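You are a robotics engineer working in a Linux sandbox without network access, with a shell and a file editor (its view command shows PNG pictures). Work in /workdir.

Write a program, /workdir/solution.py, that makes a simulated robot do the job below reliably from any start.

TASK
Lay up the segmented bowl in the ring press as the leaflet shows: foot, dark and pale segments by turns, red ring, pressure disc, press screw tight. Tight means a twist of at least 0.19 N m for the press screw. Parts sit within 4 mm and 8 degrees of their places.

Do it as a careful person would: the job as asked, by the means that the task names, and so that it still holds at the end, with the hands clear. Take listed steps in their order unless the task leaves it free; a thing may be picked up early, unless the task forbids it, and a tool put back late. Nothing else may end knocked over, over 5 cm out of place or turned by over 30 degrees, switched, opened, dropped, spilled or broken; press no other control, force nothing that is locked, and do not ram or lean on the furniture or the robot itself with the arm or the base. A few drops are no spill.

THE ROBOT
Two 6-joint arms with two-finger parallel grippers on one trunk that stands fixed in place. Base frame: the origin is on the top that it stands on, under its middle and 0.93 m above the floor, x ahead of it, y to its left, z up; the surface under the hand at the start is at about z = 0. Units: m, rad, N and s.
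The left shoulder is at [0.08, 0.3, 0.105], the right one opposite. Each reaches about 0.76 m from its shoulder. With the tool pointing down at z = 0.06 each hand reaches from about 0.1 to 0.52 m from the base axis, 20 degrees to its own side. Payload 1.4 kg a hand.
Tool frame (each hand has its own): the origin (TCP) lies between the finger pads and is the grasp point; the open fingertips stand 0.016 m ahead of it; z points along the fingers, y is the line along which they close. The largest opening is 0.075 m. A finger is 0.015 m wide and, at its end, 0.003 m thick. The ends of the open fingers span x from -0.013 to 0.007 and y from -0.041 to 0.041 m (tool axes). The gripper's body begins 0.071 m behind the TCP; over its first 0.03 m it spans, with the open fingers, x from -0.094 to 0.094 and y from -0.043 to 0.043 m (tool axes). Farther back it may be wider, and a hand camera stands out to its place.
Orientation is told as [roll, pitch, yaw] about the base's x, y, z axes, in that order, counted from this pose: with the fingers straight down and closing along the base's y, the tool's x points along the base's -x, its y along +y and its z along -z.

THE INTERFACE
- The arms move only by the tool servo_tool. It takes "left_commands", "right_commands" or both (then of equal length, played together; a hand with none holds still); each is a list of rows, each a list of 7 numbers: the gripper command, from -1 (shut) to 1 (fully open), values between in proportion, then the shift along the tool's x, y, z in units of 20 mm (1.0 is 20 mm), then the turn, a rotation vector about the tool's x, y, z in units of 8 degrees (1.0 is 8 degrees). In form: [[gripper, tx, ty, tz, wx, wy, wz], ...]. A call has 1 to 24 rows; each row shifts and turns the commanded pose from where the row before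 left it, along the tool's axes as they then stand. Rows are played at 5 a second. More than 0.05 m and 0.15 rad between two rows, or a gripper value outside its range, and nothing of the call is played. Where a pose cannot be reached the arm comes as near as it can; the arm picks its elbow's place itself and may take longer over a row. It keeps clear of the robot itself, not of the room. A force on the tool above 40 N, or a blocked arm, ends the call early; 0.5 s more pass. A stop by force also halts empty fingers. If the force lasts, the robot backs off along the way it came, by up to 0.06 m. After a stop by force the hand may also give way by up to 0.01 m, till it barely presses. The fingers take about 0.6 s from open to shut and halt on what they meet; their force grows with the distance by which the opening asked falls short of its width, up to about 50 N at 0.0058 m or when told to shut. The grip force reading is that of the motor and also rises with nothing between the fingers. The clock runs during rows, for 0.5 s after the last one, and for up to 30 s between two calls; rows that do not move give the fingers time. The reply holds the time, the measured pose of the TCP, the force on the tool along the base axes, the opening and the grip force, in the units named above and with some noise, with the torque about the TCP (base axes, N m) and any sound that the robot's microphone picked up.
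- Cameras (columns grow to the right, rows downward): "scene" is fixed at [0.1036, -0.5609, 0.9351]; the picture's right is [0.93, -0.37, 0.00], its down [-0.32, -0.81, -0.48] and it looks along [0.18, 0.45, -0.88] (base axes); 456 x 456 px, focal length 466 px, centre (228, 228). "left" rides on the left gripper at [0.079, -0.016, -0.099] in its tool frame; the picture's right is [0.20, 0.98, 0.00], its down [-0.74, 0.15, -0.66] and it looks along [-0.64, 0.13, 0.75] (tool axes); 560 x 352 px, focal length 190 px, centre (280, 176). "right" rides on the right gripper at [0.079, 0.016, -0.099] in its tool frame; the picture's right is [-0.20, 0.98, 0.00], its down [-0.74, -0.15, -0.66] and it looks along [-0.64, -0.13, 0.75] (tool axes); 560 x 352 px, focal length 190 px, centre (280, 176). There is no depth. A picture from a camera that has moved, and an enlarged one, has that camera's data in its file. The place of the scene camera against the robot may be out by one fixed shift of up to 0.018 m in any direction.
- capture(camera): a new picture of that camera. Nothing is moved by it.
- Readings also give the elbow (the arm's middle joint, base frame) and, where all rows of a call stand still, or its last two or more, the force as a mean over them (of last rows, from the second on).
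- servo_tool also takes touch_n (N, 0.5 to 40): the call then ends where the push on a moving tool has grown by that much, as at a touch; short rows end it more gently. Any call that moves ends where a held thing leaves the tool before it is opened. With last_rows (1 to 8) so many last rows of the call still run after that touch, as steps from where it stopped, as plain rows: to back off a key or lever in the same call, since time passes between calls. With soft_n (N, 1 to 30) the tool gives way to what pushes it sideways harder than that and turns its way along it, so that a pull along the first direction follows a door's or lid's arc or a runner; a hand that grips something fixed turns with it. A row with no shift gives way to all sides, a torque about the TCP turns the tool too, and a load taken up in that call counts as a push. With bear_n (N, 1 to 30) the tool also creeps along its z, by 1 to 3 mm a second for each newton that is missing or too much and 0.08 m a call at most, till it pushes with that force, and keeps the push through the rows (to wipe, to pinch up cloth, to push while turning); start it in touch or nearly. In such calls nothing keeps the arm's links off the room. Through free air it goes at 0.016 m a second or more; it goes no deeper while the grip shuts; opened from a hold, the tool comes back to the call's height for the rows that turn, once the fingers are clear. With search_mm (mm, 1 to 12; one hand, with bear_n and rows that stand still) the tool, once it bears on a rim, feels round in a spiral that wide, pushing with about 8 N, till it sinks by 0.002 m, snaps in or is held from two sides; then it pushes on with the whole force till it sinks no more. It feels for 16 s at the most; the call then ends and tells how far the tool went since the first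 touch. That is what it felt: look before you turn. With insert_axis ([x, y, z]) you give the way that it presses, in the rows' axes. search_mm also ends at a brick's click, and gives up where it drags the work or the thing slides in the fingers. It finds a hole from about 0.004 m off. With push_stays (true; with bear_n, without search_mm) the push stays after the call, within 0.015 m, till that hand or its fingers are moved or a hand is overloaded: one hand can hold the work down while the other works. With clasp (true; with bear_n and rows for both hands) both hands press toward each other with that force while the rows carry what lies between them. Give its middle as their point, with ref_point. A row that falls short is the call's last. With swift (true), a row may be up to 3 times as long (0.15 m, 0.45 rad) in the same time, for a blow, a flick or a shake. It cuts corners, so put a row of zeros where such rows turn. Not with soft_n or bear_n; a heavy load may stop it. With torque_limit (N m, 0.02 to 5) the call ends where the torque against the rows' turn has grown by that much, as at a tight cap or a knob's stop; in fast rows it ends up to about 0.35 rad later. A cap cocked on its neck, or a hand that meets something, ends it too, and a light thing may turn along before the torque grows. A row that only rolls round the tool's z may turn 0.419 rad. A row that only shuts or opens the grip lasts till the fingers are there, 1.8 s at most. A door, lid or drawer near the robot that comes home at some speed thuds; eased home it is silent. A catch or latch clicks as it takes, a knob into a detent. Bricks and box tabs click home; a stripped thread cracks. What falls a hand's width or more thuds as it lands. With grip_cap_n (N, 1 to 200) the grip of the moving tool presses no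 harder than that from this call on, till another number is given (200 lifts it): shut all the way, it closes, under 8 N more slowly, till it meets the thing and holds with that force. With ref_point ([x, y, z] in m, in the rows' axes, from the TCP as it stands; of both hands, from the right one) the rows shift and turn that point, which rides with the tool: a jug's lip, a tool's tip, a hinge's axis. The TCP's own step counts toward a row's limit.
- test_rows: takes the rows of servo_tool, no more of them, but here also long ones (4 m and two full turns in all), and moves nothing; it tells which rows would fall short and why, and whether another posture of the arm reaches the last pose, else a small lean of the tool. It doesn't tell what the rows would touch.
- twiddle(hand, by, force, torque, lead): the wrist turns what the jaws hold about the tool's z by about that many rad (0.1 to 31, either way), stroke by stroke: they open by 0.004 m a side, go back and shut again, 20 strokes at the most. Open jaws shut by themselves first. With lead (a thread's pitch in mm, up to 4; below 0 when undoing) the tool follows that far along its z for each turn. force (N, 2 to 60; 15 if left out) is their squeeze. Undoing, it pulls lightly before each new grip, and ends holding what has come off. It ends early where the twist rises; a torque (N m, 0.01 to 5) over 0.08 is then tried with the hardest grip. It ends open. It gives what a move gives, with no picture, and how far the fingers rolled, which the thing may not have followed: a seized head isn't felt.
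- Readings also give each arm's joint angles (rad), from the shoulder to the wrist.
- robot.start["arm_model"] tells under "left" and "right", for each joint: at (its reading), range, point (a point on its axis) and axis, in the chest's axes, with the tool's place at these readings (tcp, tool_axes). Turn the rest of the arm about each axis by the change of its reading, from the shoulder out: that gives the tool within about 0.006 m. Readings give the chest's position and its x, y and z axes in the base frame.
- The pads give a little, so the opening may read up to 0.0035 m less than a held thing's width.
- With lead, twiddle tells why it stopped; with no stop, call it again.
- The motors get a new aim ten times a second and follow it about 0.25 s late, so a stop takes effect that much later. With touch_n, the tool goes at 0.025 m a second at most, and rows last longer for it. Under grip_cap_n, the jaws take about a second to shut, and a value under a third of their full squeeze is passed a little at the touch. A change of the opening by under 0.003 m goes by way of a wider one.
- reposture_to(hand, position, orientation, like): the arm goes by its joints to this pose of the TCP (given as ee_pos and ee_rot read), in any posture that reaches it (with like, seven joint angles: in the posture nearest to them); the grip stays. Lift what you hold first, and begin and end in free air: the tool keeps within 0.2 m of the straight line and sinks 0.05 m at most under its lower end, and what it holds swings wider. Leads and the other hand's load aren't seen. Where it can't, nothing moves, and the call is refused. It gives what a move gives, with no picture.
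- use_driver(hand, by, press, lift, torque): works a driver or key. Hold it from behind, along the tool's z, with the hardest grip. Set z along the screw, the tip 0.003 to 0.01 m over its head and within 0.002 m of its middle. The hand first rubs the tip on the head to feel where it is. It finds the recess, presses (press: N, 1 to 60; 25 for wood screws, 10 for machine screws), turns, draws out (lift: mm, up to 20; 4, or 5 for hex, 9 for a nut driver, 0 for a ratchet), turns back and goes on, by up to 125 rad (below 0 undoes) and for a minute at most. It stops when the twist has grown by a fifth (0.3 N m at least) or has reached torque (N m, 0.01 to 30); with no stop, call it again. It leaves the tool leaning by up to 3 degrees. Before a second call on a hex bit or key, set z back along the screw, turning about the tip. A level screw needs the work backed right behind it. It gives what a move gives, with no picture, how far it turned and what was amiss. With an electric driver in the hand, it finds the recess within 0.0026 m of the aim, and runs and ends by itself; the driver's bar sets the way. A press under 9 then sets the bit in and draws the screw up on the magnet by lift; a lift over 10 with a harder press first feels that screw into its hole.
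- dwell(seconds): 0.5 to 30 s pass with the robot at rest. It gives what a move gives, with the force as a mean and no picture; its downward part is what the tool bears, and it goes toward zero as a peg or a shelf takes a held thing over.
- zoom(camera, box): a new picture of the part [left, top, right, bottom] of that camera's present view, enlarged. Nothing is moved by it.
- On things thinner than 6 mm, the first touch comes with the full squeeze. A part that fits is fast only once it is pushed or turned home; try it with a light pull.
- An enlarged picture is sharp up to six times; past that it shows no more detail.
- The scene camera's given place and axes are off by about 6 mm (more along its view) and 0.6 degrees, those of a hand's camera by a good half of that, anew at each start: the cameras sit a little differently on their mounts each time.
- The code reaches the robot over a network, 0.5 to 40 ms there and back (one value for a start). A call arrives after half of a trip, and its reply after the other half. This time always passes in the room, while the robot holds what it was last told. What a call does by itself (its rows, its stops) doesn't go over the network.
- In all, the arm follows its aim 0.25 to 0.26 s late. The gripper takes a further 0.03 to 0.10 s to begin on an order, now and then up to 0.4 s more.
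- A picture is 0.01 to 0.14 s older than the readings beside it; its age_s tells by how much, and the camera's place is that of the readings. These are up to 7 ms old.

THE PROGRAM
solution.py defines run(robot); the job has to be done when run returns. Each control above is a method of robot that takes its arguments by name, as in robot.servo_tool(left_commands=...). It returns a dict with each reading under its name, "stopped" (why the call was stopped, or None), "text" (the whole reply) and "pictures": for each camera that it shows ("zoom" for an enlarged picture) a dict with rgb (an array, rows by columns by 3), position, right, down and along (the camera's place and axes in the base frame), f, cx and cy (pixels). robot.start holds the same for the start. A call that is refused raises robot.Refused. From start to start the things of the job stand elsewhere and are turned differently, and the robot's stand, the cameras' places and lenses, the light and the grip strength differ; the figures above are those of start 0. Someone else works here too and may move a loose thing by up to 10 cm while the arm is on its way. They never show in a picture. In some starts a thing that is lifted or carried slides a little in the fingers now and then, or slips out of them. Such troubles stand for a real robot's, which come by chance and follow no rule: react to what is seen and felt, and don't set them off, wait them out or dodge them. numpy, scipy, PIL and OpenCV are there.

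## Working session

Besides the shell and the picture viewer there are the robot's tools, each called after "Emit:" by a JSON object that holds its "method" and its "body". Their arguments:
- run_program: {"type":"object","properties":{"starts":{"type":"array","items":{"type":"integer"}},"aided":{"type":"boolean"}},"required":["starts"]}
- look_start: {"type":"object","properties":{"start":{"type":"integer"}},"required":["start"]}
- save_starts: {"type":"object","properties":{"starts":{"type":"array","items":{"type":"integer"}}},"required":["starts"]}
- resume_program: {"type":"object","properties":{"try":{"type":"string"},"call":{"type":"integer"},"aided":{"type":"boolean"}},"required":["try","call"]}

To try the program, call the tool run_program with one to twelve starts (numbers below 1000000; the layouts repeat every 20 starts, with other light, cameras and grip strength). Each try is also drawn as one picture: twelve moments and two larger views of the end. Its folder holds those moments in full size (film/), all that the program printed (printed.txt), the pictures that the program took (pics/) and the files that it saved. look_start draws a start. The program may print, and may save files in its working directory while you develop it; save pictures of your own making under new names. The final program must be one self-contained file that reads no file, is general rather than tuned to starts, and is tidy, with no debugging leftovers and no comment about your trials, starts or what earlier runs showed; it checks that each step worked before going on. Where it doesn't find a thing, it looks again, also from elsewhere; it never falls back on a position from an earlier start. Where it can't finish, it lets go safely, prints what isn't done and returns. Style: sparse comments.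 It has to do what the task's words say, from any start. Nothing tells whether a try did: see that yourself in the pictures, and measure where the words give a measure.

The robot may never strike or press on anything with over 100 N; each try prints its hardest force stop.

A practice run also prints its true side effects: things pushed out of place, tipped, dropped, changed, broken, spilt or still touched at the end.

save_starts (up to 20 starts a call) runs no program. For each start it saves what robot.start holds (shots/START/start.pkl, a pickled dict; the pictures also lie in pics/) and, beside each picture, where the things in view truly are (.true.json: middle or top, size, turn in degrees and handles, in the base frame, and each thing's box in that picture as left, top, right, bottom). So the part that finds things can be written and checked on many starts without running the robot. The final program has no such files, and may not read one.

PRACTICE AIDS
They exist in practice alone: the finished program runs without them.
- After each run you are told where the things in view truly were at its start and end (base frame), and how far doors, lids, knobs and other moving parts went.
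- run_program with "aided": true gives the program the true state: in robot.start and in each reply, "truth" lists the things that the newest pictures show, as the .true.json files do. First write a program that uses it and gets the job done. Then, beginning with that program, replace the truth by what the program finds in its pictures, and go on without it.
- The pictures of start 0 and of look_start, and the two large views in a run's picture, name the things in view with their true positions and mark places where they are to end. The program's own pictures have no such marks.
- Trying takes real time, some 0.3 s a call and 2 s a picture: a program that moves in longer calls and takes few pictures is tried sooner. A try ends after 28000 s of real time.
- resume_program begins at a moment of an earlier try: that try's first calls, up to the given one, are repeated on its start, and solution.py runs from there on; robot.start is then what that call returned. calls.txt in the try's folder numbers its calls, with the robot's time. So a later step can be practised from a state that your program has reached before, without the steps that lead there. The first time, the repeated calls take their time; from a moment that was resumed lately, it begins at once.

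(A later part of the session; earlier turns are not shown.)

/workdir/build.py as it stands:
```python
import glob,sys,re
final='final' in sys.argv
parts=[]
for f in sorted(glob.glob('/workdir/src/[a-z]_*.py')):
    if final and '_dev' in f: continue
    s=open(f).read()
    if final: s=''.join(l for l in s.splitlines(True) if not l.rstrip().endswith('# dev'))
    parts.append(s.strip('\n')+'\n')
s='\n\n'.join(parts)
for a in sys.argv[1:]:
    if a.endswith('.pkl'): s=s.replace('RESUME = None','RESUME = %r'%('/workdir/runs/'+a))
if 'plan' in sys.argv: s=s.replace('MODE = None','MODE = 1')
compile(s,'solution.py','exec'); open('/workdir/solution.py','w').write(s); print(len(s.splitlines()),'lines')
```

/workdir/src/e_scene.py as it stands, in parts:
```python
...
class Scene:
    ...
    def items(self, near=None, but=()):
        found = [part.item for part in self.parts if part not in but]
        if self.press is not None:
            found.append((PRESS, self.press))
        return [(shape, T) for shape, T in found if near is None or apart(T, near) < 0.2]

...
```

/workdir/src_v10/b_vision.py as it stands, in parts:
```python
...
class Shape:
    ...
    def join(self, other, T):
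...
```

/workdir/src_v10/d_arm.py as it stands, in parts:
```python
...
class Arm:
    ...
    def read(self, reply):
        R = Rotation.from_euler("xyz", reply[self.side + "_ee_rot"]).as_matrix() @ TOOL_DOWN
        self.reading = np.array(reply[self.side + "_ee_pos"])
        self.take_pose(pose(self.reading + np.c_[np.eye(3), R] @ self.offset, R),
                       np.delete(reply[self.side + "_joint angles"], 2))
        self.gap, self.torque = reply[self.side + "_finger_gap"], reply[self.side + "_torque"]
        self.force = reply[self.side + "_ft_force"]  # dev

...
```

```bash
cd /workdir; cp -r src src_v11; python build.py final; awk 'length>120{print FILENAME": "FNR}' solution.py; grep -n "note(\|record(\|millis\|checkpoint\|pickle\|open(\|# dev" solution.py; python -m pyflakes solution.py 2>&1 | head; grep -n "#" solution.py | cut -c1-150; sed -n 1,30p solution.py; tail -12 solution.py; cp solution.py final_v11.py
```

```text
2308 lines
python3.13: No module named pyflakes
18:# ---------------------------------------------------------------- poses
77:# ---------------------------------------------------------------- kinematics
149:# ---------------------------------------------------------------- pictures
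151:# Colours are (log R/G, log G/B) after white balance. Per material: hue, its
152:# spread (degrees), and the range of saturation.
265:# ---------------------------------------------------------------- shapes
516:# ---------------------------------------------------------------- the things
735:# Round the press: the leaflet behind it and the clutter at both ends of the table.
739:# The robot's own trunk and the stands of its arms.
755:# ---------------------------------------------------------------- an arm
1002:            # Stretched out, the arm rings for a while.
1006:                # The wrist has come up against its end stop.
1033:# ---------------------------------------------------------------- what is known of the table
1179:            # Once the screw touches the disc, it drags it along.
1328:                # Shadows blur the black knob's outline, so it is also tried upright and, if missing, lying every way.
1371:# ---------------------------------------------------------------- planning
1589:# ---------------------------------------------------------------- the job
1592:# A segment is laid this far ahead of its place, since the next ones tend to nudge it back.
1597:# The twist that the screw is drawn up to: well over the 0.19 N m asked for, as the reading includes friction.
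1635:    # ------------------------------------------------------------ getting about
1679:    # ------------------------------------------------------------ looking
1807:    # ------------------------------------------------------------ taking and setting down
1892:    # ------------------------------------------------------------ laying up
2043:    # ------------------------------------------------------------ the press screw
2183:    # ------------------------------------------------------------ the whole job
2236:                # It is nowhere else, so it still lies in its place.
"""Lays up a segmented bowl in the ring press, guided by the hand cameras."""
import collections
import contextlib
import functools
import itertools
import math

import cv2
import numpy as np
from scipy.spatial import ConvexHull
from scipy.spatial.transform import Rotation

DEG = math.pi / 180
UP = np.array([0.0, 0.0, 1.0])
TOOL_DOWN = np.diag([-1.0, 1.0, -1.0])


# ---------------------------------------------------------------- poses

def rot(vec):
    return cv2.Rodrigues(np.asarray(vec, float))[0]


def rotvec(R):
    return Rotation.from_matrix(R[:3, :3]).as_rotvec()


def pose(pos=(0, 0, 0), R=None):
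    T = np.eye(4)
    T[:3, 3] = pos
        undone = [place.name for place in self.places if place.part is None] + ["tightening"] * (not self.tight)
        print("Not done: " + ", ".join(undone) if undone else "The bowl is laid up and the press screw is tight.")


def run(robot):
    job = Job(robot)
    try:
        job.prepare()
        job.work()
    except Exception as error:
        print(f"Stopped: {error!r}")
    job.finish()
```

Emit:
{"method": "run_program", "body": {"starts": [252,290,291,292,293,294,295,296,297,298,299,300]}}

```text
start 252: the program ran to its end; ended at 903 s after 918 calls; force stops 0; side effects: none; picture: runs/040_start252/film.png
truly, at the start (base frame, m): eight-sided bowl foot middle [0.421, 0.083, 0.018], turned -87.0 degrees; walnut bowl segment middle [0.201, 0.105, 0.022], turned 29.0 degrees; maple bowl segment middle [0.265, 0.18, 0.025], turned -90.0 degrees; walnut bowl segment middle [0.304, 0.263, 0.025], turned -177.0 degrees; maple bowl segment middle [0.333, 0.081, 0.025], turned -53.0 degrees; walnut bowl segment middle [0.335, 0.18, 0.025], turned -90.0 degrees; maple bowl segment middle [0.326, 0.343, 0.013], turned 57.0 degrees; walnut bowl segment middle [0.385, 0.163, 0.025], turned 85.0 degrees; maple bowl segment middle [0.441, 0.341, 0.013], turned -39.0 degrees; red bowl segment middle [0.204, -0.131, 0.023], turned 17.0 degrees; red bowl segment middle [0.245, -0.216, 0.025], turned -156.0 degrees; red bowl segment middle [0.265, -0.332, 0.025], turned 0.0 degrees; red bowl segment middle [0.174, -0.346, 0.016], turned 73.0 degrees; red bowl segment middle [0.358, -0.202, 0.025], turned 0.0 degrees; red bowl segment middle [0.332, -0.264, 0.025], turned 30.0 degrees; red bowl segment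 middle [0.358, -0.332, 0.025], turned 0.0 degrees
truly, at the end (base frame, m): walnut bowl segment middle [0.359, -0.106, 0.054], turned 180.0 degrees; maple bowl segment middle [0.327, -0.092, 0.054], turned 135.0 degrees; red bowl segment middle [0.306, -0.083, 0.079], turned 113.0 degrees; red bowl segment middle [0.337, -0.114, 0.079], turned 158.0 degrees; red bowl segment middle [0.413, -0.083, 0.079], turned -113.0 degrees; red bowl segment middle [0.306, -0.039, 0.079], turned -112.0 degrees; red bowl segment middle [0.338, -0.008, 0.079], turned 23.0 degrees; red bowl segment middle [0.381, -0.115, 0.079], turned -157.0 degrees; red bowl segment middle [0.413, -0.037, 0.079], turned -69.0 degrees; red bowl segment middle [0.382, -0.006, 0.079], turned -24.0 degrees; pressure disc middle [0.36, -0.06, 0.102], turned -60.0 degrees; press screw middle [0.36, -0.06, 0.093], turned -15.0 degrees; ring press middle [0.36, -0.06, 0.043], turned -90.0 degrees; bowl parts board middle [0.39, -0.06, 0.031], turned -90.0 degrees; long cardboard box middle [0.39, -0.78, 0.1], turned -178.0 degrees
maple segment at 225 degrees: the part lies otherwise than thought
red segment at 337.5 degrees: the part has slipped out
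red segment at 337.5 degrees: the part is not where it was
press screw: the held part cannot be made out
The bowl is laid up and the press screw is tight.

start 290: the program ran to its end; ended at 817 s after 847 calls; force stops 0; side effects: none; picture: runs/040_start290/film.png
truly, at the start (base frame, m): eight-sided bowl foot middle [0.469, 0.077, 0.018], turned 93.0 degrees; walnut bowl segment middle [0.212, 0.018, 0.025], turned -115.0 degrees; maple bowl segment middle [0.239, 0.102, 0.025], turned -8.0 degrees; walnut bowl segment middle [0.219, 0.294, 0.013], turned -82.0 degrees; maple bowl segment middle [0.335, 0.045, 0.025], turned -90.0 degrees; walnut bowl segment middle [0.335, 0.13, 0.025], turned -90.0 degrees; maple bowl segment middle [0.283, 0.291, 0.013], turned 167.0 degrees; walnut bowl segment middle [0.427, 0.154, 0.025], turned 169.0 degrees; maple bowl segment middle [0.398, 0.259, 0.025], turned 80.0 degrees; red bowl segment middle [0.194, -0.171, 0.02], turned 171.0 degrees; red bowl segment middle [0.212, -0.308, 0.025], turned -128.0 degrees; red bowl segment middle [0.265, -0.382, 0.025], turned 0.0 degrees; red bowl segment middle [0.198, -0.447, 0.02], turned -27.0 degrees; red bowl segment middle [0.358, -0.252, 0.025], turned 0.0 degrees; red bowl segment middle [0.358, -0.317, 0.025], turned 0.0 degrees; red bowl segment middle [0.358, -0.382, 0.025], turned 0.0 degrees
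truly, at the end (base frame, m): walnut bowl segment middle [0.36, -0.156, 0.054], turned -179.0 degrees; maple bowl segment middle [0.328, -0.143, 0.054], turned 135.0 degrees; maple bowl segment middle [0.327, -0.079, 0.054], turned 46.0 degrees; maple bowl segment middle [0.392, -0.078, 0.054], turned -45.0 degrees; red bowl segment middle [0.383, -0.164, 0.079], turned -157.0 degrees; red bowl segment middle [0.339, -0.164, 0.079], turned 158.0 degrees; red bowl segment middle [0.306, -0.09, 0.079], turned 68.0 degrees; red bowl segment middle [0.413, -0.088, 0.079], turned -67.0 degrees; red bowl segment middle [0.307, -0.134, 0.079], turned 113.0 degrees; red bowl segment middle [0.414, -0.133, 0.079], turned -113.0 degrees; red bowl segment middle [0.379, -0.055, 0.079], turned -22.0 degrees; red bowl segment middle [0.335, -0.057, 0.079], turned 23.0 degrees; pressure disc middle [0.36, -0.11, 0.102], turned -37.0 degrees; press screw middle [0.36, -0.11, 0.093], turned -27.0 degrees; ring press middle [0.36, -0.11, 0.043], turned -90.0 degrees; bowl parts board middle [0.39, -0.11, 0.031], turned -90.0 degrees
foot: no room for the fingers
walnut segment at 180 degrees: the part is not where it was
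The bowl is laid up and the press screw is tight.

start 291: the program ran to its end; ended at 832 s after 838 calls; force stops 0; side effects: none; picture: runs/040_start291/film.png
truly, at the start (base frame, m): eight-sided bowl foot middle [0.389, 0.128, 0.018], turned -100.0 degrees; walnut bowl segment middle [0.195, 0.175, 0.02], turned 41.0 degrees; maple bowl segment middle [0.265, 0.23, 0.025], turned -90.0 degrees; walnut bowl segment middle [0.244, 0.35, 0.025], turned 127.0 degrees; maple bowl segment middle [0.286, 0.149, 0.025], turned 82.0 degrees; walnut bowl segment middle [0.335, 0.23, 0.025], turned -90.0 degrees; maple bowl segment middle [0.347, 0.412, 0.013], turned -60.0 degrees; walnut bowl segment middle [0.421, 0.219, 0.025], turned 56.0 degrees; maple bowl segment middle [0.437, 0.361, 0.025], turned -25.0 degrees; red bowl segment middle [0.218, -0.056, 0.025], turned -24.0 degrees; red bowl segment middle [0.173, -0.184, 0.013], turned -39.0 degrees; red bowl segment middle [0.251, -0.253, 0.025], turned 125.0 degrees; red bowl segment middle [0.265, -0.347, 0.025], turned 0.0 degrees; red bowl segment middle [0.333, -0.153, 0.025], turned 37.0 degrees; red bowl segment middle [0.358, -0.217, 0.025], turned 0.0 degrees; red bowl segment middle [0.345, -0.276, 0.025], turned 157.0 degrees
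truly, at the end (base frame, m): red bowl segment middle [0.382, -0.064, 0.079], turned -157.0 degrees; red bowl segment middle [0.305, 0.012, 0.079], turned 68.0 degrees; red bowl segment middle [0.336, -0.064, 0.079], turned 158.0 degrees; red bowl segment middle [0.413, 0.014, 0.079], turned -67.0 degrees; red bowl segment middle [0.306, -0.032, 0.079], turned 113.0 degrees; red bowl segment middle [0.415, -0.03, 0.079], turned -113.0 degrees; pressure disc middle [0.36, -0.01, 0.102], turned -66.0 degrees; press screw middle [0.36, -0.01, 0.093], turned -13.0 degrees; ring press middle [0.36, -0.01, 0.043], turned -90.0 degrees; long cardboard box middle [0.39, -0.73, 0.1], turned -178.0 degrees; spare bar lamp middle [0.177, 0.717, 0.011], turned -172.0 degrees; bowl parts board middle [0.39, -0.01, 0.031], turned -90.0 degrees
red segment at 247.5 degrees: the part lies otherwise than thought
The bowl is laid up and the press screw is tight.

start 292: the program ran to its end; ended at 927 s after 961 calls; force stops 0; side effects: none; picture: runs/040_start292/film.png
truly, at the start (base frame, m): eight-sided bowl foot middle [0.421, 0.083, 0.018], turned -87.0 degrees; walnut bowl segment middle [0.201, 0.105, 0.022], turned 29.0 degrees; maple bowl segment middle [0.265, 0.18, 0.025], turned -90.0 degrees; walnut bowl segment middle [0.304, 0.263, 0.025], turned -177.0 degrees; maple bowl segment middle [0.333, 0.081, 0.025], turned -53.0 degrees; walnut bowl segment middle [0.335, 0.18, 0.025], turned -90.0 degrees; maple bowl segment middle [0.326, 0.343, 0.013], turned 57.0 degrees; walnut bowl segment middle [0.385, 0.163, 0.025], turned 85.0 degrees; maple bowl segment middle [0.441, 0.341, 0.013], turned -39.0 degrees; red bowl segment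 middle [0.204, -0.131, 0.023], turned 17.0 degrees; red bowl segment middle [0.245, -0.216, 0.025], turned -156.0 degrees; red bowl segment middle [0.265, -0.332, 0.025], turned 0.0 degrees; red bowl segment middle [0.174, -0.346, 0.016], turned 73.0 degrees; red bowl segment middle [0.358, -0.202, 0.025], turned 0.0 degrees; red bowl segment middle [0.332, -0.264, 0.025], turned 30.0 degrees; red bowl segment middle [0.358, -0.332, 0.025], turned 0.0 degrees
truly, at the end (base frame, m): walnut bowl segment middle [0.36, -0.106, 0.054], turned -180.0 degrees; maple bowl segment middle [0.328, -0.093, 0.054], turned 135.0 degrees; maple bowl segment middle [0.328, -0.029, 0.054], turned 45.0 degrees; red bowl segment middle [0.307, -0.085, 0.079], turned 112.0 degrees; red bowl segment middle [0.339, -0.115, 0.079], turned 157.0 degrees; red bowl segment middle [0.414, -0.083, 0.079], turned -113.0 degrees; red bowl segment middle [0.307, -0.041, 0.079], turned -113.0 degrees; red bowl segment middle [0.337, -0.008, 0.079], turned 22.0 degrees; red bowl segment middle [0.383, -0.115, 0.079], turned -158.0 degrees; pressure disc middle [0.36, -0.061, 0.102], turned -45.0 degrees; press screw middle [0.36, -0.06, 0.093], turned -77.0 degrees; ring press middle [0.36, -0.06, 0.043], turned -90.0 degrees; spare bar lamp middle [0.177, 0.667, 0.011], turned -172.0 degrees; bowl parts board middle [0.39, -0.06, 0.031], turned -90.0 degrees
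maple segment at 225 degrees: the part lies otherwise than thought
red segment at 337.5 degrees: the part is not where it was
red segment at 337.5 degrees: the part is not where it was
red segment at 157.5 degrees: the part is not where it was
red segment at 157.5 degrees: the part lies otherwise than thought
The bowl is laid up and the press screw is tight.

start 293: the program ran to its end; ended at 841 s after 827 calls; force stops 0; side effects: none; picture: runs/040_start293/film.png
truly, at the start (base frame, m): eight-sided bowl foot middle [0.475, 0.059, 0.018], turned -61.0 degrees; walnut bowl segment middle [0.265, 0.045, 0.025], turned -90.0 degrees; maple bowl segment middle [0.257, 0.119, 0.025], turned -6.0 degrees; walnut bowl segment middle [0.22, 0.208, 0.025], turned -141.0 degrees; maple bowl segment middle [0.376, 0.062, 0.025], turned 76.0 degrees; walnut bowl segment middle [0.346, 0.16, 0.025], turned 138.0 degrees; maple bowl segment middle [0.301, 0.304, 0.013], turned -25.0 degrees; walnut bowl segment middle [0.405, 0.136, 0.025], turned -90.0 degrees; maple bowl segment middle [0.448, 0.288, 0.013], turned -25.0 degrees; red bowl segment middle [0.214, -0.216, 0.025], turned 99.0 degrees; red bowl segment middle [0.235, -0.297, 0.025], turned -130.0 degrees; red bowl segment middle [0.194, -0.392, 0.019], turned -116.0 degrees; red bowl segment middle [0.358, -0.252, 0.025], turned 0.0 degrees; red bowl segment middle [0.358, -0.317, 0.025], turned 0.0 degrees; red bowl segment middle [0.358, -0.382, 0.025], turned 0.0 degrees; red bowl segment middle [0.321, -0.531, 0.013], turned -170.0 degrees
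truly, at the end (base frame, m): walnut bowl segment middle [0.36, -0.156, 0.054], turned -180.0 degrees; maple bowl segment middle [0.328, -0.143, 0.054], turned 135.0 degrees; red bowl segment middle [0.414, -0.132, 0.079], turned -113.0 degrees; red bowl segment middle [0.337, -0.164, 0.079], turned 158.0 degrees; red bowl segment middle [0.305, -0.09, 0.079], turned 68.0 degrees; red bowl segment middle [0.306, -0.134, 0.079], turned 113.0 degrees; red bowl segment middle [0.336, -0.057, 0.079], turned 22.0 degrees; red bowl segment middle [0.413, -0.085, 0.079], turned -68.0 degrees; red bowl segment middle [0.38, -0.055, 0.079], turned -23.0 degrees; red bowl segment middle [0.381, -0.165, 0.079], turned -157.0 degrees; pressure disc middle [0.359, -0.111, 0.102], turned -58.0 degrees; press screw middle [0.36, -0.11, 0.093], turned -26.0 degrees; ring press middle [0.36, -0.11, 0.043], turned -90.0 degrees; bowl parts board middle [0.39, -0.11, 0.031], turned -90.0 degrees
foot: the hand met something
foot: the hand met something
maple segment at 135 degrees: the part lies otherwise than thought
The bowl is laid up and the press screw is tight.

start 294: the program ran to its end; ended at 895 s after 939 calls; force stops 0; side effects: none; picture: runs/040_start294/film.png
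truly, at the start (base frame, m): eight-sided bowl foot middle [0.41, 0.047, 0.018], turned -90.0 degrees; walnut bowl segment middle [0.238, 0.067, 0.025], turned -21.0 degrees; maple bowl segment middle [0.22, 0.128, 0.025], turned -176.0 degrees; walnut bowl segment middle [0.223, 0.228, 0.025], turned 60.0 degrees; maple bowl segment middle [0.335, 0.045, 0.025], turned -90.0 degrees; walnut bowl segment middle [0.335, 0.13, 0.025], turned -90.0 degrees; maple bowl segment middle [0.321, 0.303, 0.013], turned -34.0 degrees; walnut bowl segment middle [0.402, 0.155, 0.025], turned -153.0 degrees; maple bowl segment middle [0.424, 0.238, 0.025], turned 38.0 degrees; red bowl segment middle [0.199, -0.243, 0.021], turned -155.0 degrees; red bowl segment middle [0.231, -0.318, 0.025], turned -98.0 degrees; red bowl segment middle [0.207, -0.508, 0.013], turned 93.0 degrees; red bowl segment middle [0.358, -0.252, 0.025], turned 0.0 degrees; red bowl segment middle [0.358, -0.317, 0.025], turned 0.0 degrees; red bowl segment middle [0.347, -0.392, 0.025], turned -16.0 degrees; red bowl segment middle [0.332, -0.498, 0.02], turned -75.0 degrees
truly, at the end (base frame, m): maple bowl segment middle [0.328, -0.143, 0.054], turned 135.0 degrees; walnut bowl segment middle [0.36, -0.156, 0.054], turned 180.0 degrees; red bowl segment middle [0.305, -0.089, 0.079], turned 68.0 degrees; red bowl segment middle [0.381, -0.165, 0.079], turned -158.0 degrees; red bowl segment middle [0.336, -0.058, 0.079], turned 23.0 degrees; red bowl segment middle [0.337, -0.164, 0.079], turned 158.0 degrees; red bowl segment middle [0.413, -0.087, 0.079], turned -68.0 degrees; red bowl segment middle [0.306, -0.133, 0.079], turned 113.0 degrees; red bowl segment middle [0.415, -0.131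, 0.079], turned -113.0 degrees; red bowl segment middle [0.381, -0.057, 0.079], turned -23.0 degrees; pressure disc middle [0.359, -0.11, 0.102], turned -60.0 degrees; press screw middle [0.36, -0.11, 0.093], turned 152.0 degrees; spare bar lamp middle [0.177, 0.617, 0.011], turned -172.0 degrees; ring press middle [0.36, -0.11, 0.043], turned -90.0 degrees; bowl parts board middle [0.39, -0.11, 0.031], turned -90.0 degrees
red segment at 22.5 degrees: the part is not where it was
The bowl is laid up and the press screw is tight.

start 295: the program ran to its end; ended at 716 s after 1841 calls; force stops 0; side effects: none; picture: runs/040_start295/film.png
truly, at the start (base frame, m): eight-sided bowl foot middle [0.41, 0.147, 0.018], turned -90.0 degrees; walnut bowl segment middle [0.167, 0.143, 0.013], turned -133.0 degrees; maple bowl segment middle [0.285, 0.221, 0.025], turned 95.0 degrees; walnut bowl segment middle [0.196, 0.337, 0.021], turned 146.0 degrees; maple bowl segment middle [0.335, 0.145, 0.025], turned -90.0 degrees; walnut bowl segment middle [0.335, 0.23, 0.025], turned -90.0 degrees; maple bowl segment middle [0.365, 0.306, 0.025], turned 14.0 degrees; walnut bowl segment middle [0.405, 0.236, 0.025], turned -90.0 degrees; maple bowl segment middle [0.384, 0.383, 0.013], turned -2.0 degrees; red bowl segment middle [0.265, -0.152, 0.025], turned 0.0 degrees; red bowl segment middle [0.176, -0.222, 0.016], turned 83.0 degrees; red bowl segment middle [0.167, -0.321, 0.013], turned 66.0 degrees; red bowl segment middle [0.291, -0.391, 0.023], turned -102.0 degrees; red bowl segment middle [0.358, -0.152, 0.025], turned 0.0 degrees; red bowl segment middle [0.358, -0.217, 0.025], turned 0.0 degrees; red bowl segment middle [0.358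, -0.282, 0.025], turned 0.0 degrees
truly, at the end (base frame, m): eight-sided bowl foot middle [0.36, -0.01, 0.048], turned -90.0 degrees; walnut bowl segment middle [0.089, 0.142, 0.013], turned -133.0 degrees; maple bowl segment middle [0.328, -0.042, 0.055], turned 135.0 degrees; walnut bowl segment middle [0.406, -0.009, 0.055], turned -90.0 degrees; maple bowl segment middle [0.335, 0.145, 0.025], turned -90.0 degrees; walnut bowl segment middle [0.359, -0.056, 0.055], turned -180.0 degrees; maple bowl segment middle [0.392, -0.042, 0.055], turned -135.0 degrees; walnut bowl segment middle [0.315, -0.009, 0.055], turned 90.0 degrees; maple bowl segment middle [0.391, 0.023, 0.055], turned -45.0 degrees; red bowl segment middle [0.265, -0.152, 0.025], turned 0.0 degrees; red bowl segment middle [0.176, -0.222, 0.016], turned 83.0 degrees; red bowl segment middle [0.167, -0.321, 0.013], turned 66.0 degrees; red bowl segment middle [0.291, -0.392, 0.023], turned -102.0 degrees; red bowl segment middle [0.358, -0.152, 0.025], turned 0.0 degrees; red bowl segment middle [0.358, -0.217, 0.025], turned 0.0 degrees; red bowl segment middle [0.358, -0.282, 0.025], turned 0.0 degrees
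walnut segment at 180 degrees: the part is not where it was
maple segment at 315 degrees: the hand met something
walnut segment at 0 degrees: the part lies otherwise than thought
walnut segment at 0 degrees: the hand met something
walnut segment at 0 degrees: the hand met something
walnut segment at 0 degrees: the part is not where it was
walnut segment at 0 degrees: the part is not where it was
walnut segment at 0 degrees: the part is not where it was
walnut segment at 0 degrees: the part is not where it was
walnut segment at 90 degrees: the part is not where it was
walnut segment at 90 degrees: the part is not where it was
walnut segment at 90 degrees: the part is not where it was
walnut segment at 90 degrees: the part is not where it was
walnut segment at 90 degrees: the part is not where it was
walnut segment at 90 degrees: the part is not where it was
walnut segment at 90 degrees: the part is not where it was
walnut segment at 90 degrees: the part is not where it was
walnut segment at 90 degrees: the part lies otherwise than thought
walnut segment at 90 degrees: the part is not where it was
walnut segment at 90 degrees: the part is not where it was
walnut segment at 90 degrees: the part lies otherwise than thought
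walnut segment at 90 degrees: the part is not where it was
walnut segment at 90 degrees: the part is not where it was
walnut segment at 90 degrees: the part is not where it was
walnut segment at 90 degrees: the part lies otherwise than thought
walnut segment at 90 degrees: the part is not where it was
walnut segment at 90 degrees: the part is not where it was
walnut segment at 90 degrees: the way is blocked
walnut segment at 90 degrees: the part is not where it was
Not done: walnut segment at 90 degrees, maple segment at 135 degrees, red segment at 202.5 degrees, red segment at 247.5 degrees, red segment at 292.5 degrees, red segment at 337.5 degrees, red segment at 22.5 degrees, red segment at 67.5 degrees, red segment at 112.5 degrees, red segment at 157.5 degrees, pressure disc, press screw, tightening

start 296: the program ran to its end; ended at 866 s after 924 calls; force stops 0; side effects: none; picture: runs/040_start296/film.png
truly, at the start (base frame, m): eight-sided bowl foot middle [0.41, 0.147, 0.018], turned -90.0 degrees; walnut bowl segment middle [0.266, 0.13, 0.025], turned 99.0 degrees; maple bowl segment middle [0.223, 0.213, 0.025], turned 16.0 degrees; walnut bowl segment middle [0.256, 0.388, 0.017], turned -160.0 degrees; maple bowl segment middle [0.335, 0.145, 0.025], turned -90.0 degrees; walnut bowl segment middle [0.335, 0.23, 0.025], turned -90.0 degrees; maple bowl segment middle [0.36, 0.33, 0.025], turned 46.0 degrees; walnut bowl segment middle [0.405, 0.236, 0.025], turned -90.0 degrees; maple bowl segment middle [0.449, 0.379, 0.021], turned 56.0 degrees; red bowl segment middle [0.22, -0.064, 0.025], turned -47.0 degrees; red bowl segment middle [0.244, -0.242, 0.025], turned 105.0 degrees; red bowl segment middle [0.166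, -0.278, 0.013], turned -178.0 degrees; red bowl segment middle [0.185, -0.347, 0.013], turned 108.0 degrees; red bowl segment middle [0.358, -0.152, 0.025], turned 0.0 degrees; red bowl segment middle [0.356, -0.202, 0.025], turned -8.0 degrees; red bowl segment middle [0.358, -0.282, 0.025], turned 0.0 degrees
truly, at the end (base frame, m): walnut bowl segment middle [0.314, -0.011, 0.054], turned 90.0 degrees; walnut bowl segment middle [0.359, 0.035, 0.054], turned 0.0 degrees; maple bowl segment middle [0.328, 0.021, 0.054], turned 46.0 degrees; red bowl segment middle [0.413, 0.012, 0.079], turned -68.0 degrees; red bowl segment middle [0.338, -0.065, 0.079], turned 157.0 degrees; red bowl segment middle [0.306, 0.01, 0.079], turned 67.0 degrees; red bowl segment middle [0.335, 0.043, 0.079], turned 21.0 degrees; red bowl segment middle [0.379, 0.045, 0.079], turned -24.0 degrees; red bowl segment middle [0.307, -0.034, 0.079], turned 112.0 degrees; red bowl segment middle [0.414, -0.034, 0.079], turned -113.0 degrees; pressure disc middle [0.36, -0.011, 0.102], turned 38.0 degrees; press screw middle [0.36, -0.01, 0.093], turned 137.0 degrees; ring press middle [0.36, -0.01, 0.043], turned -90.0 degrees; long cardboard box middle [0.39, -0.73, 0.1], turned -178.0 degrees; bowl parts board middle [0.39, -0.01, 0.031], turned -90.0 degrees
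The bowl is laid up and the press screw is tight.

start 297: the program ran to its end; ended at 854 s after 875 calls; force stops 0; side effects: none; picture: runs/040_start297/film.png
truly, at the start (base frame, m): eight-sided bowl foot middle [0.407, 0.045, 0.018], turned -174.0 degrees; walnut bowl segment middle [0.215, 0.045, 0.025], turned -90.0 degrees; maple bowl segment middle [0.19, 0.129, 0.025], turned 159.0 degrees; walnut bowl segment middle [0.167, 0.246, 0.025], turned -5.0 degrees; maple bowl segment middle [0.317, 0.032, 0.025], turned -120.0 degrees; walnut bowl segment middle [0.285, 0.13, 0.025], turned -90.0 degrees; maple bowl segment middle [0.313, 0.315, 0.013], turned -26.0 degrees; walnut bowl segment middle [0.355, 0.136, 0.025], turned -90.0 degrees; maple bowl segment middle [0.424, 0.247, 0.025], turned -77.0 degrees; red bowl segment middle [0.251, -0.241, 0.025], turned 22.0 degrees; red bowl segment middle [0.193, -0.312, 0.025], turned -2.0 degrees; red bowl segment middle [0.215, -0.382, 0.025], turned 0.0 degrees; red bowl segment middle [0.141, -0.502, 0.018], turned 20.0 degrees; red bowl segment middle [0.333, -0.249, 0.025], turned 103.0 degrees; red bowl segment middle [0.308, -0.317, 0.025], turned 0.0 degrees; red bowl segment middle [0.308, -0.382, 0.025], turned 0.0 degrees
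truly, at the end (base frame, m): walnut bowl segment middle [0.311, -0.156, 0.054], turned -180.0 degrees; maple bowl segment middle [0.342, -0.078, 0.054], turned -45.0 degrees; red bowl segment middle [0.286, -0.057, 0.079], turned 23.0 degrees; red bowl segment middle [0.255, -0.091, 0.079], turned 68.0 degrees; red bowl segment middle [0.33, -0.055, 0.079], turned -22.0 degrees; red bowl segment middle [0.289, -0.165, 0.079], turned 158.0 degrees; red bowl segment middle [0.332, -0.164, 0.079], turned -157.0 degrees; red bowl segment middle [0.364, -0.132, 0.079], turned -112.0 degrees; red bowl segment middle [0.257, -0.135, 0.079], turned 113.0 degrees; red bowl segment middle [0.363, -0.085, 0.079], turned -69.0 degrees; pressure disc middle [0.31, -0.111, 0.102], turned -38.0 degrees; press screw middle [0.31, -0.11, 0.093], turned -29.0 degrees; ring press middle [0.31, -0.11, 0.043], turned -90.0 degrees; bowl parts board middle [0.34, -0.11, 0.031], turned -90.0 degrees
The bowl is laid up and the press screw is tight.

start 298: the program ran to its end; ended at 902 s after 886 calls; force stops 0; side effects: none; picture: runs/040_start298/film.png
truly, at the start (base frame, m): eight-sided bowl foot middle [0.41, 0.047, 0.018], turned -90.0 degrees; walnut bowl segment middle [0.22, 0.048, 0.025], turned 157.0 degrees; maple bowl segment middle [0.261, 0.118, 0.025], turned -33.0 degrees; walnut bowl segment middle [0.216, 0.221, 0.025], turned 41.0 degrees; walnut bowl segment middle [0.335, 0.13, 0.025], turned -90.0 degrees; maple bowl segment middle [0.316, 0.253, 0.025], turned 53.0 degrees; walnut bowl segment middle [0.405, 0.136, 0.025], turned -90.0 degrees; maple bowl segment middle [0.447, 0.239, 0.025], turned -138.0 degrees; red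 bowl segment middle [0.223, -0.25, 0.025], turned -26.0 degrees; red bowl segment middle [0.282, -0.356, 0.025], turned -3.0 degrees; red bowl segment middle [0.172, -0.406, 0.013], turned 15.0 degrees; red bowl segment middle [0.301, -0.506, 0.02], turned -100.0 degrees; red bowl segment middle [0.358, -0.252, 0.025], turned 0.0 degrees; red bowl segment middle [0.358, -0.317, 0.025], turned 0.0 degrees; red bowl segment middle [0.358, -0.382, 0.025], turned 0.0 degrees; red bowl segment middle [0.361, -0.503, 0.02], turned -97.0 degrees
truly, at the end (base frame, m): walnut bowl segment middle [0.314, -0.111, 0.054], turned 90.0 degrees; maple bowl segment middle [0.328, -0.142, 0.054], turned 135.0 degrees; walnut bowl segment middle [0.359, -0.156, 0.054], turned -180.0 degrees; walnut bowl segment middle [0.359, -0.065, 0.054], turned 1.0 degrees; maple bowl segment middle [0.328, -0.079, 0.054], turned 46.0 degrees; red bowl segment middle [0.306, -0.132, 0.079], turned 113.0 degrees; red bowl segment middle [0.382, -0.165, 0.079], turned -157.0 degrees; red bowl segment middle [0.338, -0.058, 0.079], turned 23.0 degrees; red bowl segment middle [0.337, -0.164, 0.079], turned 158.0 degrees; red bowl segment middle [0.415, -0.131, 0.079], turned -112.0 degrees; red bowl segment middle [0.306, -0.089, 0.079], turned 68.0 degrees; pressure disc middle [0.36, -0.11, 0.102], turned -60.0 degrees; press screw middle [0.36, -0.11, 0.093], turned -166.0 degrees; spare bar lamp middle [0.177, 0.617, 0.011], turned -172.0 degrees; ring press middle [0.36, -0.11, 0.043], turned -90.0 degrees; bowl parts board middle [0.39, -0.11, 0.031], turned -90.0 degrees
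press screw: no room for the fingers
press screw: no room for the fingers
The bowl is laid up and the press screw is tight.

start 299: the program ran to its end; ended at 1006 s after 1015 calls; force stops 0; side effects: none; picture: runs/040_start299/film.png
truly, at the start (base frame, m): eight-sided bowl foot middle [0.42, 0.261, 0.018], turned -75.0 degrees; walnut bowl segment middle [0.265, 0.245, 0.025], turned -90.0 degrees; maple bowl segment middle [0.229, 0.319, 0.025], turned -120.0 degrees; walnut bowl segment middle [0.222, 0.439, 0.025], turned -118.0 degrees; maple bowl segment middle [0.335, 0.245, 0.025], turned -90.0 degrees; walnut bowl segment middle [0.301, 0.316, 0.025], turned -143.0 degrees; maple bowl segment middle [0.375, 0.492, 0.017], turned 138.0 degrees; walnut bowl segment middle [0.405, 0.336, 0.025], turned -90.0 degrees; maple bowl segment middle [0.405, 0.42, 0.025], turned -90.0 degrees; red bowl segment middle [0.197, -0.039, 0.021], turned 143.0 degrees; red bowl segment middle [0.236, -0.125, 0.025], turned 16.0 degrees; red bowl segment middle [0.265, -0.182, 0.025], turned 0.0 degrees; red bowl segment middle [0.182, -0.21, 0.013], turned 50.0 degrees; red bowl segment middle [0.358, -0.052, 0.025], turned 0.0 degrees; red bowl segment middle [0.358, -0.117, 0.025], turned 0.0 degrees; red bowl segment middle [0.358, -0.182, 0.025], turned 0.0 degrees
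truly, at the end (base frame, m): maple bowl segment middle [0.328, 0.057, 0.054], turned 134.0 degrees; red bowl segment middle [0.307, 0.067, 0.079], turned 112.0 degrees; red bowl segment middle [0.338, 0.035, 0.079], turned 157.0 degrees; red bowl segment middle [0.307, 0.111, 0.079], turned 66.0 degrees; red bowl segment middle [0.414, 0.068, 0.079], turned -114.0 degrees; red bowl segment middle [0.338, 0.143, 0.079], turned 21.0 degrees; red bowl segment middle [0.382, 0.035, 0.079], turned -158.0 degrees; pressure disc middle [0.359, 0.089, 0.102], turned -46.0 degrees; press screw middle [0.36, 0.09, 0.093], turned -63.0 degrees; long cardboard box middle [0.39, -0.63, 0.1], turned -178.0 degrees; ring press middle [0.36, 0.09, 0.043], turned -90.0 degrees; bowl parts board middle [0.39, 0.09, 0.031], turned -90.0 degrees
The bowl is laid up and the press screw is tight.

start 300: the program ran to its end; ended at 832 s after 958 calls; force stops 0; side effects: none; picture: runs/040_start300/film.png
truly, at the start (base frame, m): eight-sided bowl foot middle [0.443, 0.14, 0.018], turned 93.0 degrees; walnut bowl segment middle [0.188, 0.055, 0.013], turned 101.0 degrees; maple bowl segment middle [0.265, 0.23, 0.025], turned -90.0 degrees; walnut bowl segment middle [0.227, 0.344, 0.025], turned -139.0 degrees; maple bowl segment middle [0.29, 0.141, 0.025], turned -2.0 degrees; walnut bowl segment middle [0.335, 0.23, 0.025], turned -90.0 degrees; maple bowl segment middle [0.335, 0.315, 0.025], turned -90.0 degrees; walnut bowl segment middle [0.405, 0.236, 0.025], turned -90.0 degrees; maple bowl segment middle [0.43, 0.311, 0.025], turned 93.0 degrees; red bowl segment middle [0.178, -0.149, 0.013], turned 22.0 degrees; red bowl segment middle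 [0.269, -0.239, 0.025], turned 123.0 degrees; red bowl segment middle [0.182, -0.294, 0.013], turned 44.0 degrees; red bowl segment middle [0.241, -0.431, 0.013], turned 62.0 degrees; red bowl segment middle [0.358, -0.152, 0.025], turned 0.0 degrees; red bowl segment middle [0.358, -0.217, 0.025], turned 0.0 degrees; red bowl segment middle [0.358, -0.282, 0.025], turned 0.0 degrees
truly, at the end (base frame, m): maple bowl segment middle [0.392, 0.022, 0.054], turned -45.0 degrees; red bowl segment middle [0.306, 0.012, 0.079], turned 68.0 degrees; red bowl segment middle [0.382, -0.064, 0.079], turned -157.0 degrees; red bowl segment middle [0.336, -0.064, 0.079], turned 158.0 degrees; red bowl segment middle [0.382, 0.043, 0.079], turned -23.0 degrees; red bowl segment middle [0.306, -0.032, 0.079], turned 113.0 degrees; red bowl segment middle [0.414, 0.013, 0.079], turned -68.0 degrees; red bowl segment middle [0.415, -0.031, 0.079], turned -113.0 degrees; pressure disc middle [0.36, -0.011, 0.102], turned -58.0 degrees; press screw middle [0.36, -0.01, 0.093], turned -15.0 degrees; long cardboard box middle [0.39, -0.73, 0.1], turned -178.0 degrees; ring press middle [0.36, -0.01, 0.043], turned -90.0 degrees; spare bar lamp middle [0.177, 0.717, 0.011], turned -172.0 degrees; bowl parts board middle [0.39, -0.01, 0.031], turned -90.0 degrees
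red segment at 337.5 degrees: the part is not where it was
red segment at 22.5 degrees: the part is not where it was
The bowl is laid up and the press screw is tight.
```

```bash
cd /workdir; cat > t90.py <<'E'
import numpy as np
# true end poses from the run report: press xy, then (x, y, turn) of the listed segments
D={252:((.36,-.06),[(.359,-.106,180),(.327,-.092,135)],[(.306,-.083,113),(.337,-.114,158),(.413,-.083,-113),(.306,-.039,-112),(.338,-.008,23),(.381,-.115,-157),(.413,-.037,-69),(.382,-.006,-24)]),
290:((.36,-.11),[(.36,-.156,-179),(.328,-.143,135),(.327,-.079,46),(.392,-.078,-45)],[(.383,-.164,-157),(.339,-.164,158),(.306,-.09,68),(.413,-.088,-67),(.307,-.134,113),(.414,-.133,-113),(.379,-.055,-22),(.335,-.057,23)]),
291:((.36,-.01),[],[(.382,-.064,-157),(.305,.012,68),(.336,-.064,158),(.413,.014,-67),(.306,-.032,113),(.415,-.03,-113)]),
292:((.36,-.06),[(.36,-.106,180),(.328,-.093,135),(.328,-.029,45)],[(.307,-.085,112),(.339,-.115,157),(.414,-.083,-113),(.307,-.041,-113),(.337,-.008,22),(.383,-.115,-158)]),
293:((.36,-.11),[(.36,-.156,180),(.328,-.143,135)],[(.414,-.132,-113),(.337,-.164,158),(.305,-.09,68),(.306,-.134,113),(.336,-.057,22),(.413,-.085,-68),(.38,-.055,-23),(.381,-.165,-157)]),
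294:((.36,-.11),[(.328,-.143,135),(.36,-.156,180)],[(.305,-.089,68),(.381,-.165,-158),(.336,-.058,23),(.337,-.164,158),(.413,-.087,-68),(.306,-.133,113),(.415,-.131,-113),(.381,-.057,-23)]),
296:((.36,-.01),[(.314,-.011,90),(.359,.035,0),(.328,.021,46)],[(.413,.012,-68),(.338,-.065,157),(.306,.01,67),(.335,.043,21),(.379,.045,-24),(.307,-.034,112),(.414,-.034,-113)]),
297:((.31,-.11),[(.311,-.156,180),(.342,-.078,-45)],[(.286,-.057,23),(.255,-.091,68),(.33,-.055,-22),(.289,-.165,158),(.332,-.164,-157),(.364,-.132,-112),(.257,-.135,113),(.363,-.085,-69)]),
298:((.36,-.11),[(.314,-.111,90),(.328,-.142,135),(.359,-.156,180),(.359,-.065,1),(.328,-.079,46)],[(.306,-.132,113),(.382,-.165,-157),(.338,-.058,23),(.337,-.164,158),(.415,-.131,-112),(.306,-.089,68)]),
299:((.36,.09),[(.328,.057,134)],[(.307,.067,112),(.338,.035,157),(.307,.111,66),(.414,.068,-114),(.338,.143,21),(.382,.035,-158)]),
300:((.36,-.01),[(.392,.022,-45)],[(.306,.012,68),(.382,-.064,-157),(.336,-.064,158),(.382,.043,-23),(.306,-.032,113),(.414,.013,-68),(.415,-.031,-113)])}
for s,(c,a,b) in D.items():
    w=[];t=[]
    for L,r,off in((a,.0455,0),(b,.058,22.5)):
        for x,y,yaw in L:
            ang=np.degrees(np.arctan2(y-c[1],x-c[0])); n=round((ang-off)/45)*45+off
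            w.append(1000*np.hypot(x-c[0]-r*np.cos(np.radians(n)),y-c[1]-r*np.sin(np.radians(n)))); t.append(abs((yaw-(n-90)+90)%180-90))
    print(s,'worst %.1f mm %.1f deg'%(max(w),max(t)))
E
python t90.py; python - <<'E'
import glob
from PIL import Image
print(sorted(glob.glob('/workdir/runs/040_start291/film/*')), glob.glob('/workdir/runs/040_start291/*'))
E
```

```text
252 worst 1.9 mm 1.5 deg
290 worst 3.5 mm 1.0 deg
291 worst 2.6 mm 0.5 deg
292 worst 3.2 mm 0.5 deg
293 worst 2.9 mm 0.5 deg
294 worst 2.4 mm 0.5 deg
296 worst 3.5 mm 1.5 deg
297 worst 3.5 mm 1.5 deg
298 worst 1.9 mm 1.0 deg
299 worst 1.4 mm 1.5 deg
300 worst 1.9 mm 0.5 deg
['/workdir/runs/040_start291/film/00_0s.png', '/workdir/runs/040_start291/film/01_38s.png', '/workdir/runs/040_start291/film/02_80s.png', '/workdir/runs/040_start291/film/03_102s.png', '/workdir/runs/040_start291/film/04_145s.png', '/workdir/runs/040_start291/film/05_203s.png', '/workdir/runs/040_start291/film/06_282s.png', '/workdir/runs/040_start291/film/07_390s.png', '/workdir/runs/040_start291/film/08_538s.png', '/workdir/runs/040_start291/film/09_630s.png', '/workdir/runs/040_start291/film/10_738s.png', '/workdir/runs/040_start291/film/11_832s.png'] ['/workdir/runs/040_start291/film', '/workdir/runs/040_start291/calls.txt', '/workdir/runs/040_start291/solution.py', '/workdir/runs/040_start291/printed.txt', '/workdir/runs/040_start291/pics', '/workdir/runs/040_start291/film.png']
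```

View /workdir/runs/040_start295/film.png

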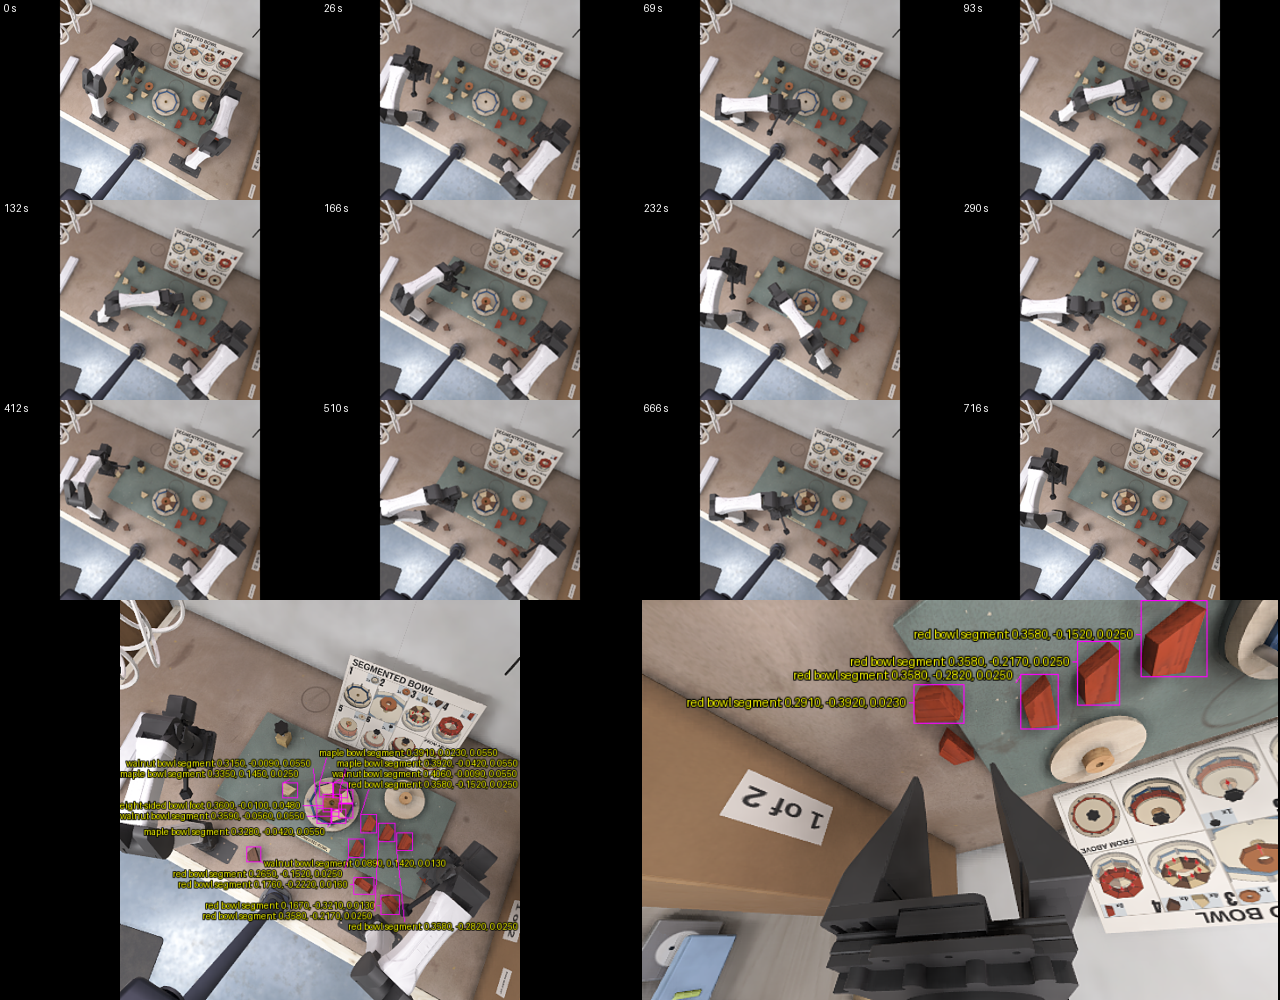

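```bash
cd /workdir; cat > t91.py <<'E'
exec(open('t90.py').read().split('for s,(c')[0])
import collections
S=collections.defaultdict(list)
for s,(c,a,b) in D.items():
    row={}
    for x,y,yaw in b:
        ang=np.degrees(np.arctan2(y-c[1],x-c[0])); n=(round((ang-22.5)/45)*45+22.5)%360
        u=np.array([np.cos(np.radians(n)),np.sin(np.radians(n))]); d=(np.array([x-c[0],y-c[1]])-.058*u)*1000
        row[n]=(d@[-u[1],u[0]],d@u); S[n].append(row[n])
    print(s,' '.join('%5.1f/%4.1f'%row[n] if n in row else '     -    ' for n in (202.5,247.5,292.5,337.5,22.5,67.5,112.5,157.5)))
print('avg',' '.join('%5.1f/%4.1f'%tuple(np.mean(S[n],0)) for n in (202.5,247.5,292.5,337.5,22.5,67.5,112.5,157.5)))
E
python t91.py; for v in 5 6 7 8 9 10; do echo $v $(grep -h "^LEEWAY" src_v$v/g_job.py); done
python - <<'E'
import glob,re,collections,numpy as np
# measured tangential errors (CCW +) of red segments: at laying, and at the last audit
for pat in('runs/039_start*','runs/035_start*','runs/02[45]_start*'):
    first=collections.defaultdict(list); last=collections.defaultdict(list)
    for run in glob.glob(pat):
        try: L=open(run+'/notes.txt').read()
        except: continue
        seq=collections.defaultdict(list)
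        for m in re.finditer(r'laid (\d+) red segment at (\S+) degrees \S+ \S+ \((\S+) (\S+) ',L): seq[float(m[2])].append(-float(m[3]))
        if len(seq)<8: continue
        for k,v in seq.items(): first[k].append(v[0]); last[k].append(np.mean(v[-2:]))
    o=(202.5,247.5,292.5,337.5,22.5,67.5,112.5,157.5)
    print(pat,len(first[22.5])); print(' first',' '.join('%4.1f±%.1f'%(np.mean(first[k]),np.std(first[k])) for k in o)); print(' last ',' '.join('%4.1f±%.1f'%(np.mean(last[k]),np.std(last[k])) for k in o))
E
```

```text
252   0.6/ 0.7  -0.6/ 0.7  -1.6/ 0.8  -1.0/-0.2   1.0/-0.2   0.3/ 0.3   0.4/-1.5   1.3/-0.1
290   1.9/ 0.2   1.3/-0.1   0.6/ 0.7  -0.6/ 0.7   0.0/-0.6   3.5/ 0.1   2.8/ 0.5   2.2/-0.5
291  -0.3/ 0.3  -1.5/ 1.1  -0.3/ 0.3   2.6/ 0.5   1.9/ 0.2      -          -       0.7/ 1.2
292   2.8/ 0.5   1.6/ 0.8   0.2/ 1.6  -0.6/ 0.7      -          -       1.3/-1.2   2.7/-1.8
293   1.5/ 1.1  -0.6/ 0.7  -1.6/ 0.8   0.3/ 0.3   2.8/ 0.5   2.6/ 0.5   1.9/ 0.2   2.6/ 0.5
294   0.6/ 0.7  -0.6/ 0.7  -1.6/ 0.8   1.6/ 0.8   1.0/-0.2   0.9/-1.0   2.3/-0.8   1.6/ 0.8
296   1.9/ 0.2   0.7/ 1.2      -      -1.5/ 1.1   0.0/-0.6   3.5/ 0.1   2.8/ 0.5   2.2/-0.5
297   2.8/ 0.5   1.6/ 0.8  -0.3/ 0.3   0.3/ 0.3   2.8/ 0.5   2.6/ 0.5   1.9/ 0.2   3.5/ 0.1
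298  -0.3/ 0.3  -0.6/ 0.7  -0.7/ 1.2   1.6/ 0.8      -          -       0.4/-1.5   1.3/-0.1
299   1.0/-0.2   0.7/ 1.2  -0.7/ 1.2   0.3/ 0.3      -          -       0.0/-0.6   0.9/-1.0
300  -0.3/ 0.3  -1.5/ 1.1  -0.3/ 0.3   1.6/ 0.8   0.6/ 0.7  -0.0/-0.6      -       0.3/ 0.3
avg   1.1/ 0.4   0.1/ 0.8  -0.7/ 0.8   0.4/ 0.6   1.3/ 0.0   1.9/-0.0   1.5/-0.5   1.8/-0.1
5 LEEWAY = 0.0007
6 LEEWAY = 0.0007
7 LEEWAY = 0.0007
8 LEEWAY = 0.0007
9 LEEWAY = 0.0007
10 LEEWAY = 0.0007
runs/039_start* 11
 first  0.5±0.7 -0.1±0.8 -0.0±0.5  0.6±0.8  0.8±0.7  0.2±0.8  1.2±0.8  0.9±0.9
 last   0.1±0.6 -0.1±0.7 -0.5±0.8  0.5±0.7  0.6±0.7 -0.1±0.8  0.8±0.8  1.0±1.1
runs/035_start* 12
 first  0.8±0.5 -0.5±0.7  0.1±0.7  0.3±1.0  0.7±0.7 -0.0±0.8  1.0±0.7  0.9±0.8
 last   0.4±0.6 -0.4±0.5 -0.6±0.6  0.0±1.1  0.3±1.1  0.1±0.9  0.7±1.0  1.1±0.6
runs/02[45]_start* 24
 first  0.9±0.7  0.3±0.6  0.3±0.7 -0.0±1.2  0.7±0.7  0.2±0.6  1.0±0.9  1.0±0.7
 last   0.6±0.7 -0.1±0.7 -0.4±1.0  0.1±1.0  0.1±0.9  0.2±0.8  1.0±0.8  1.0±0.8
```

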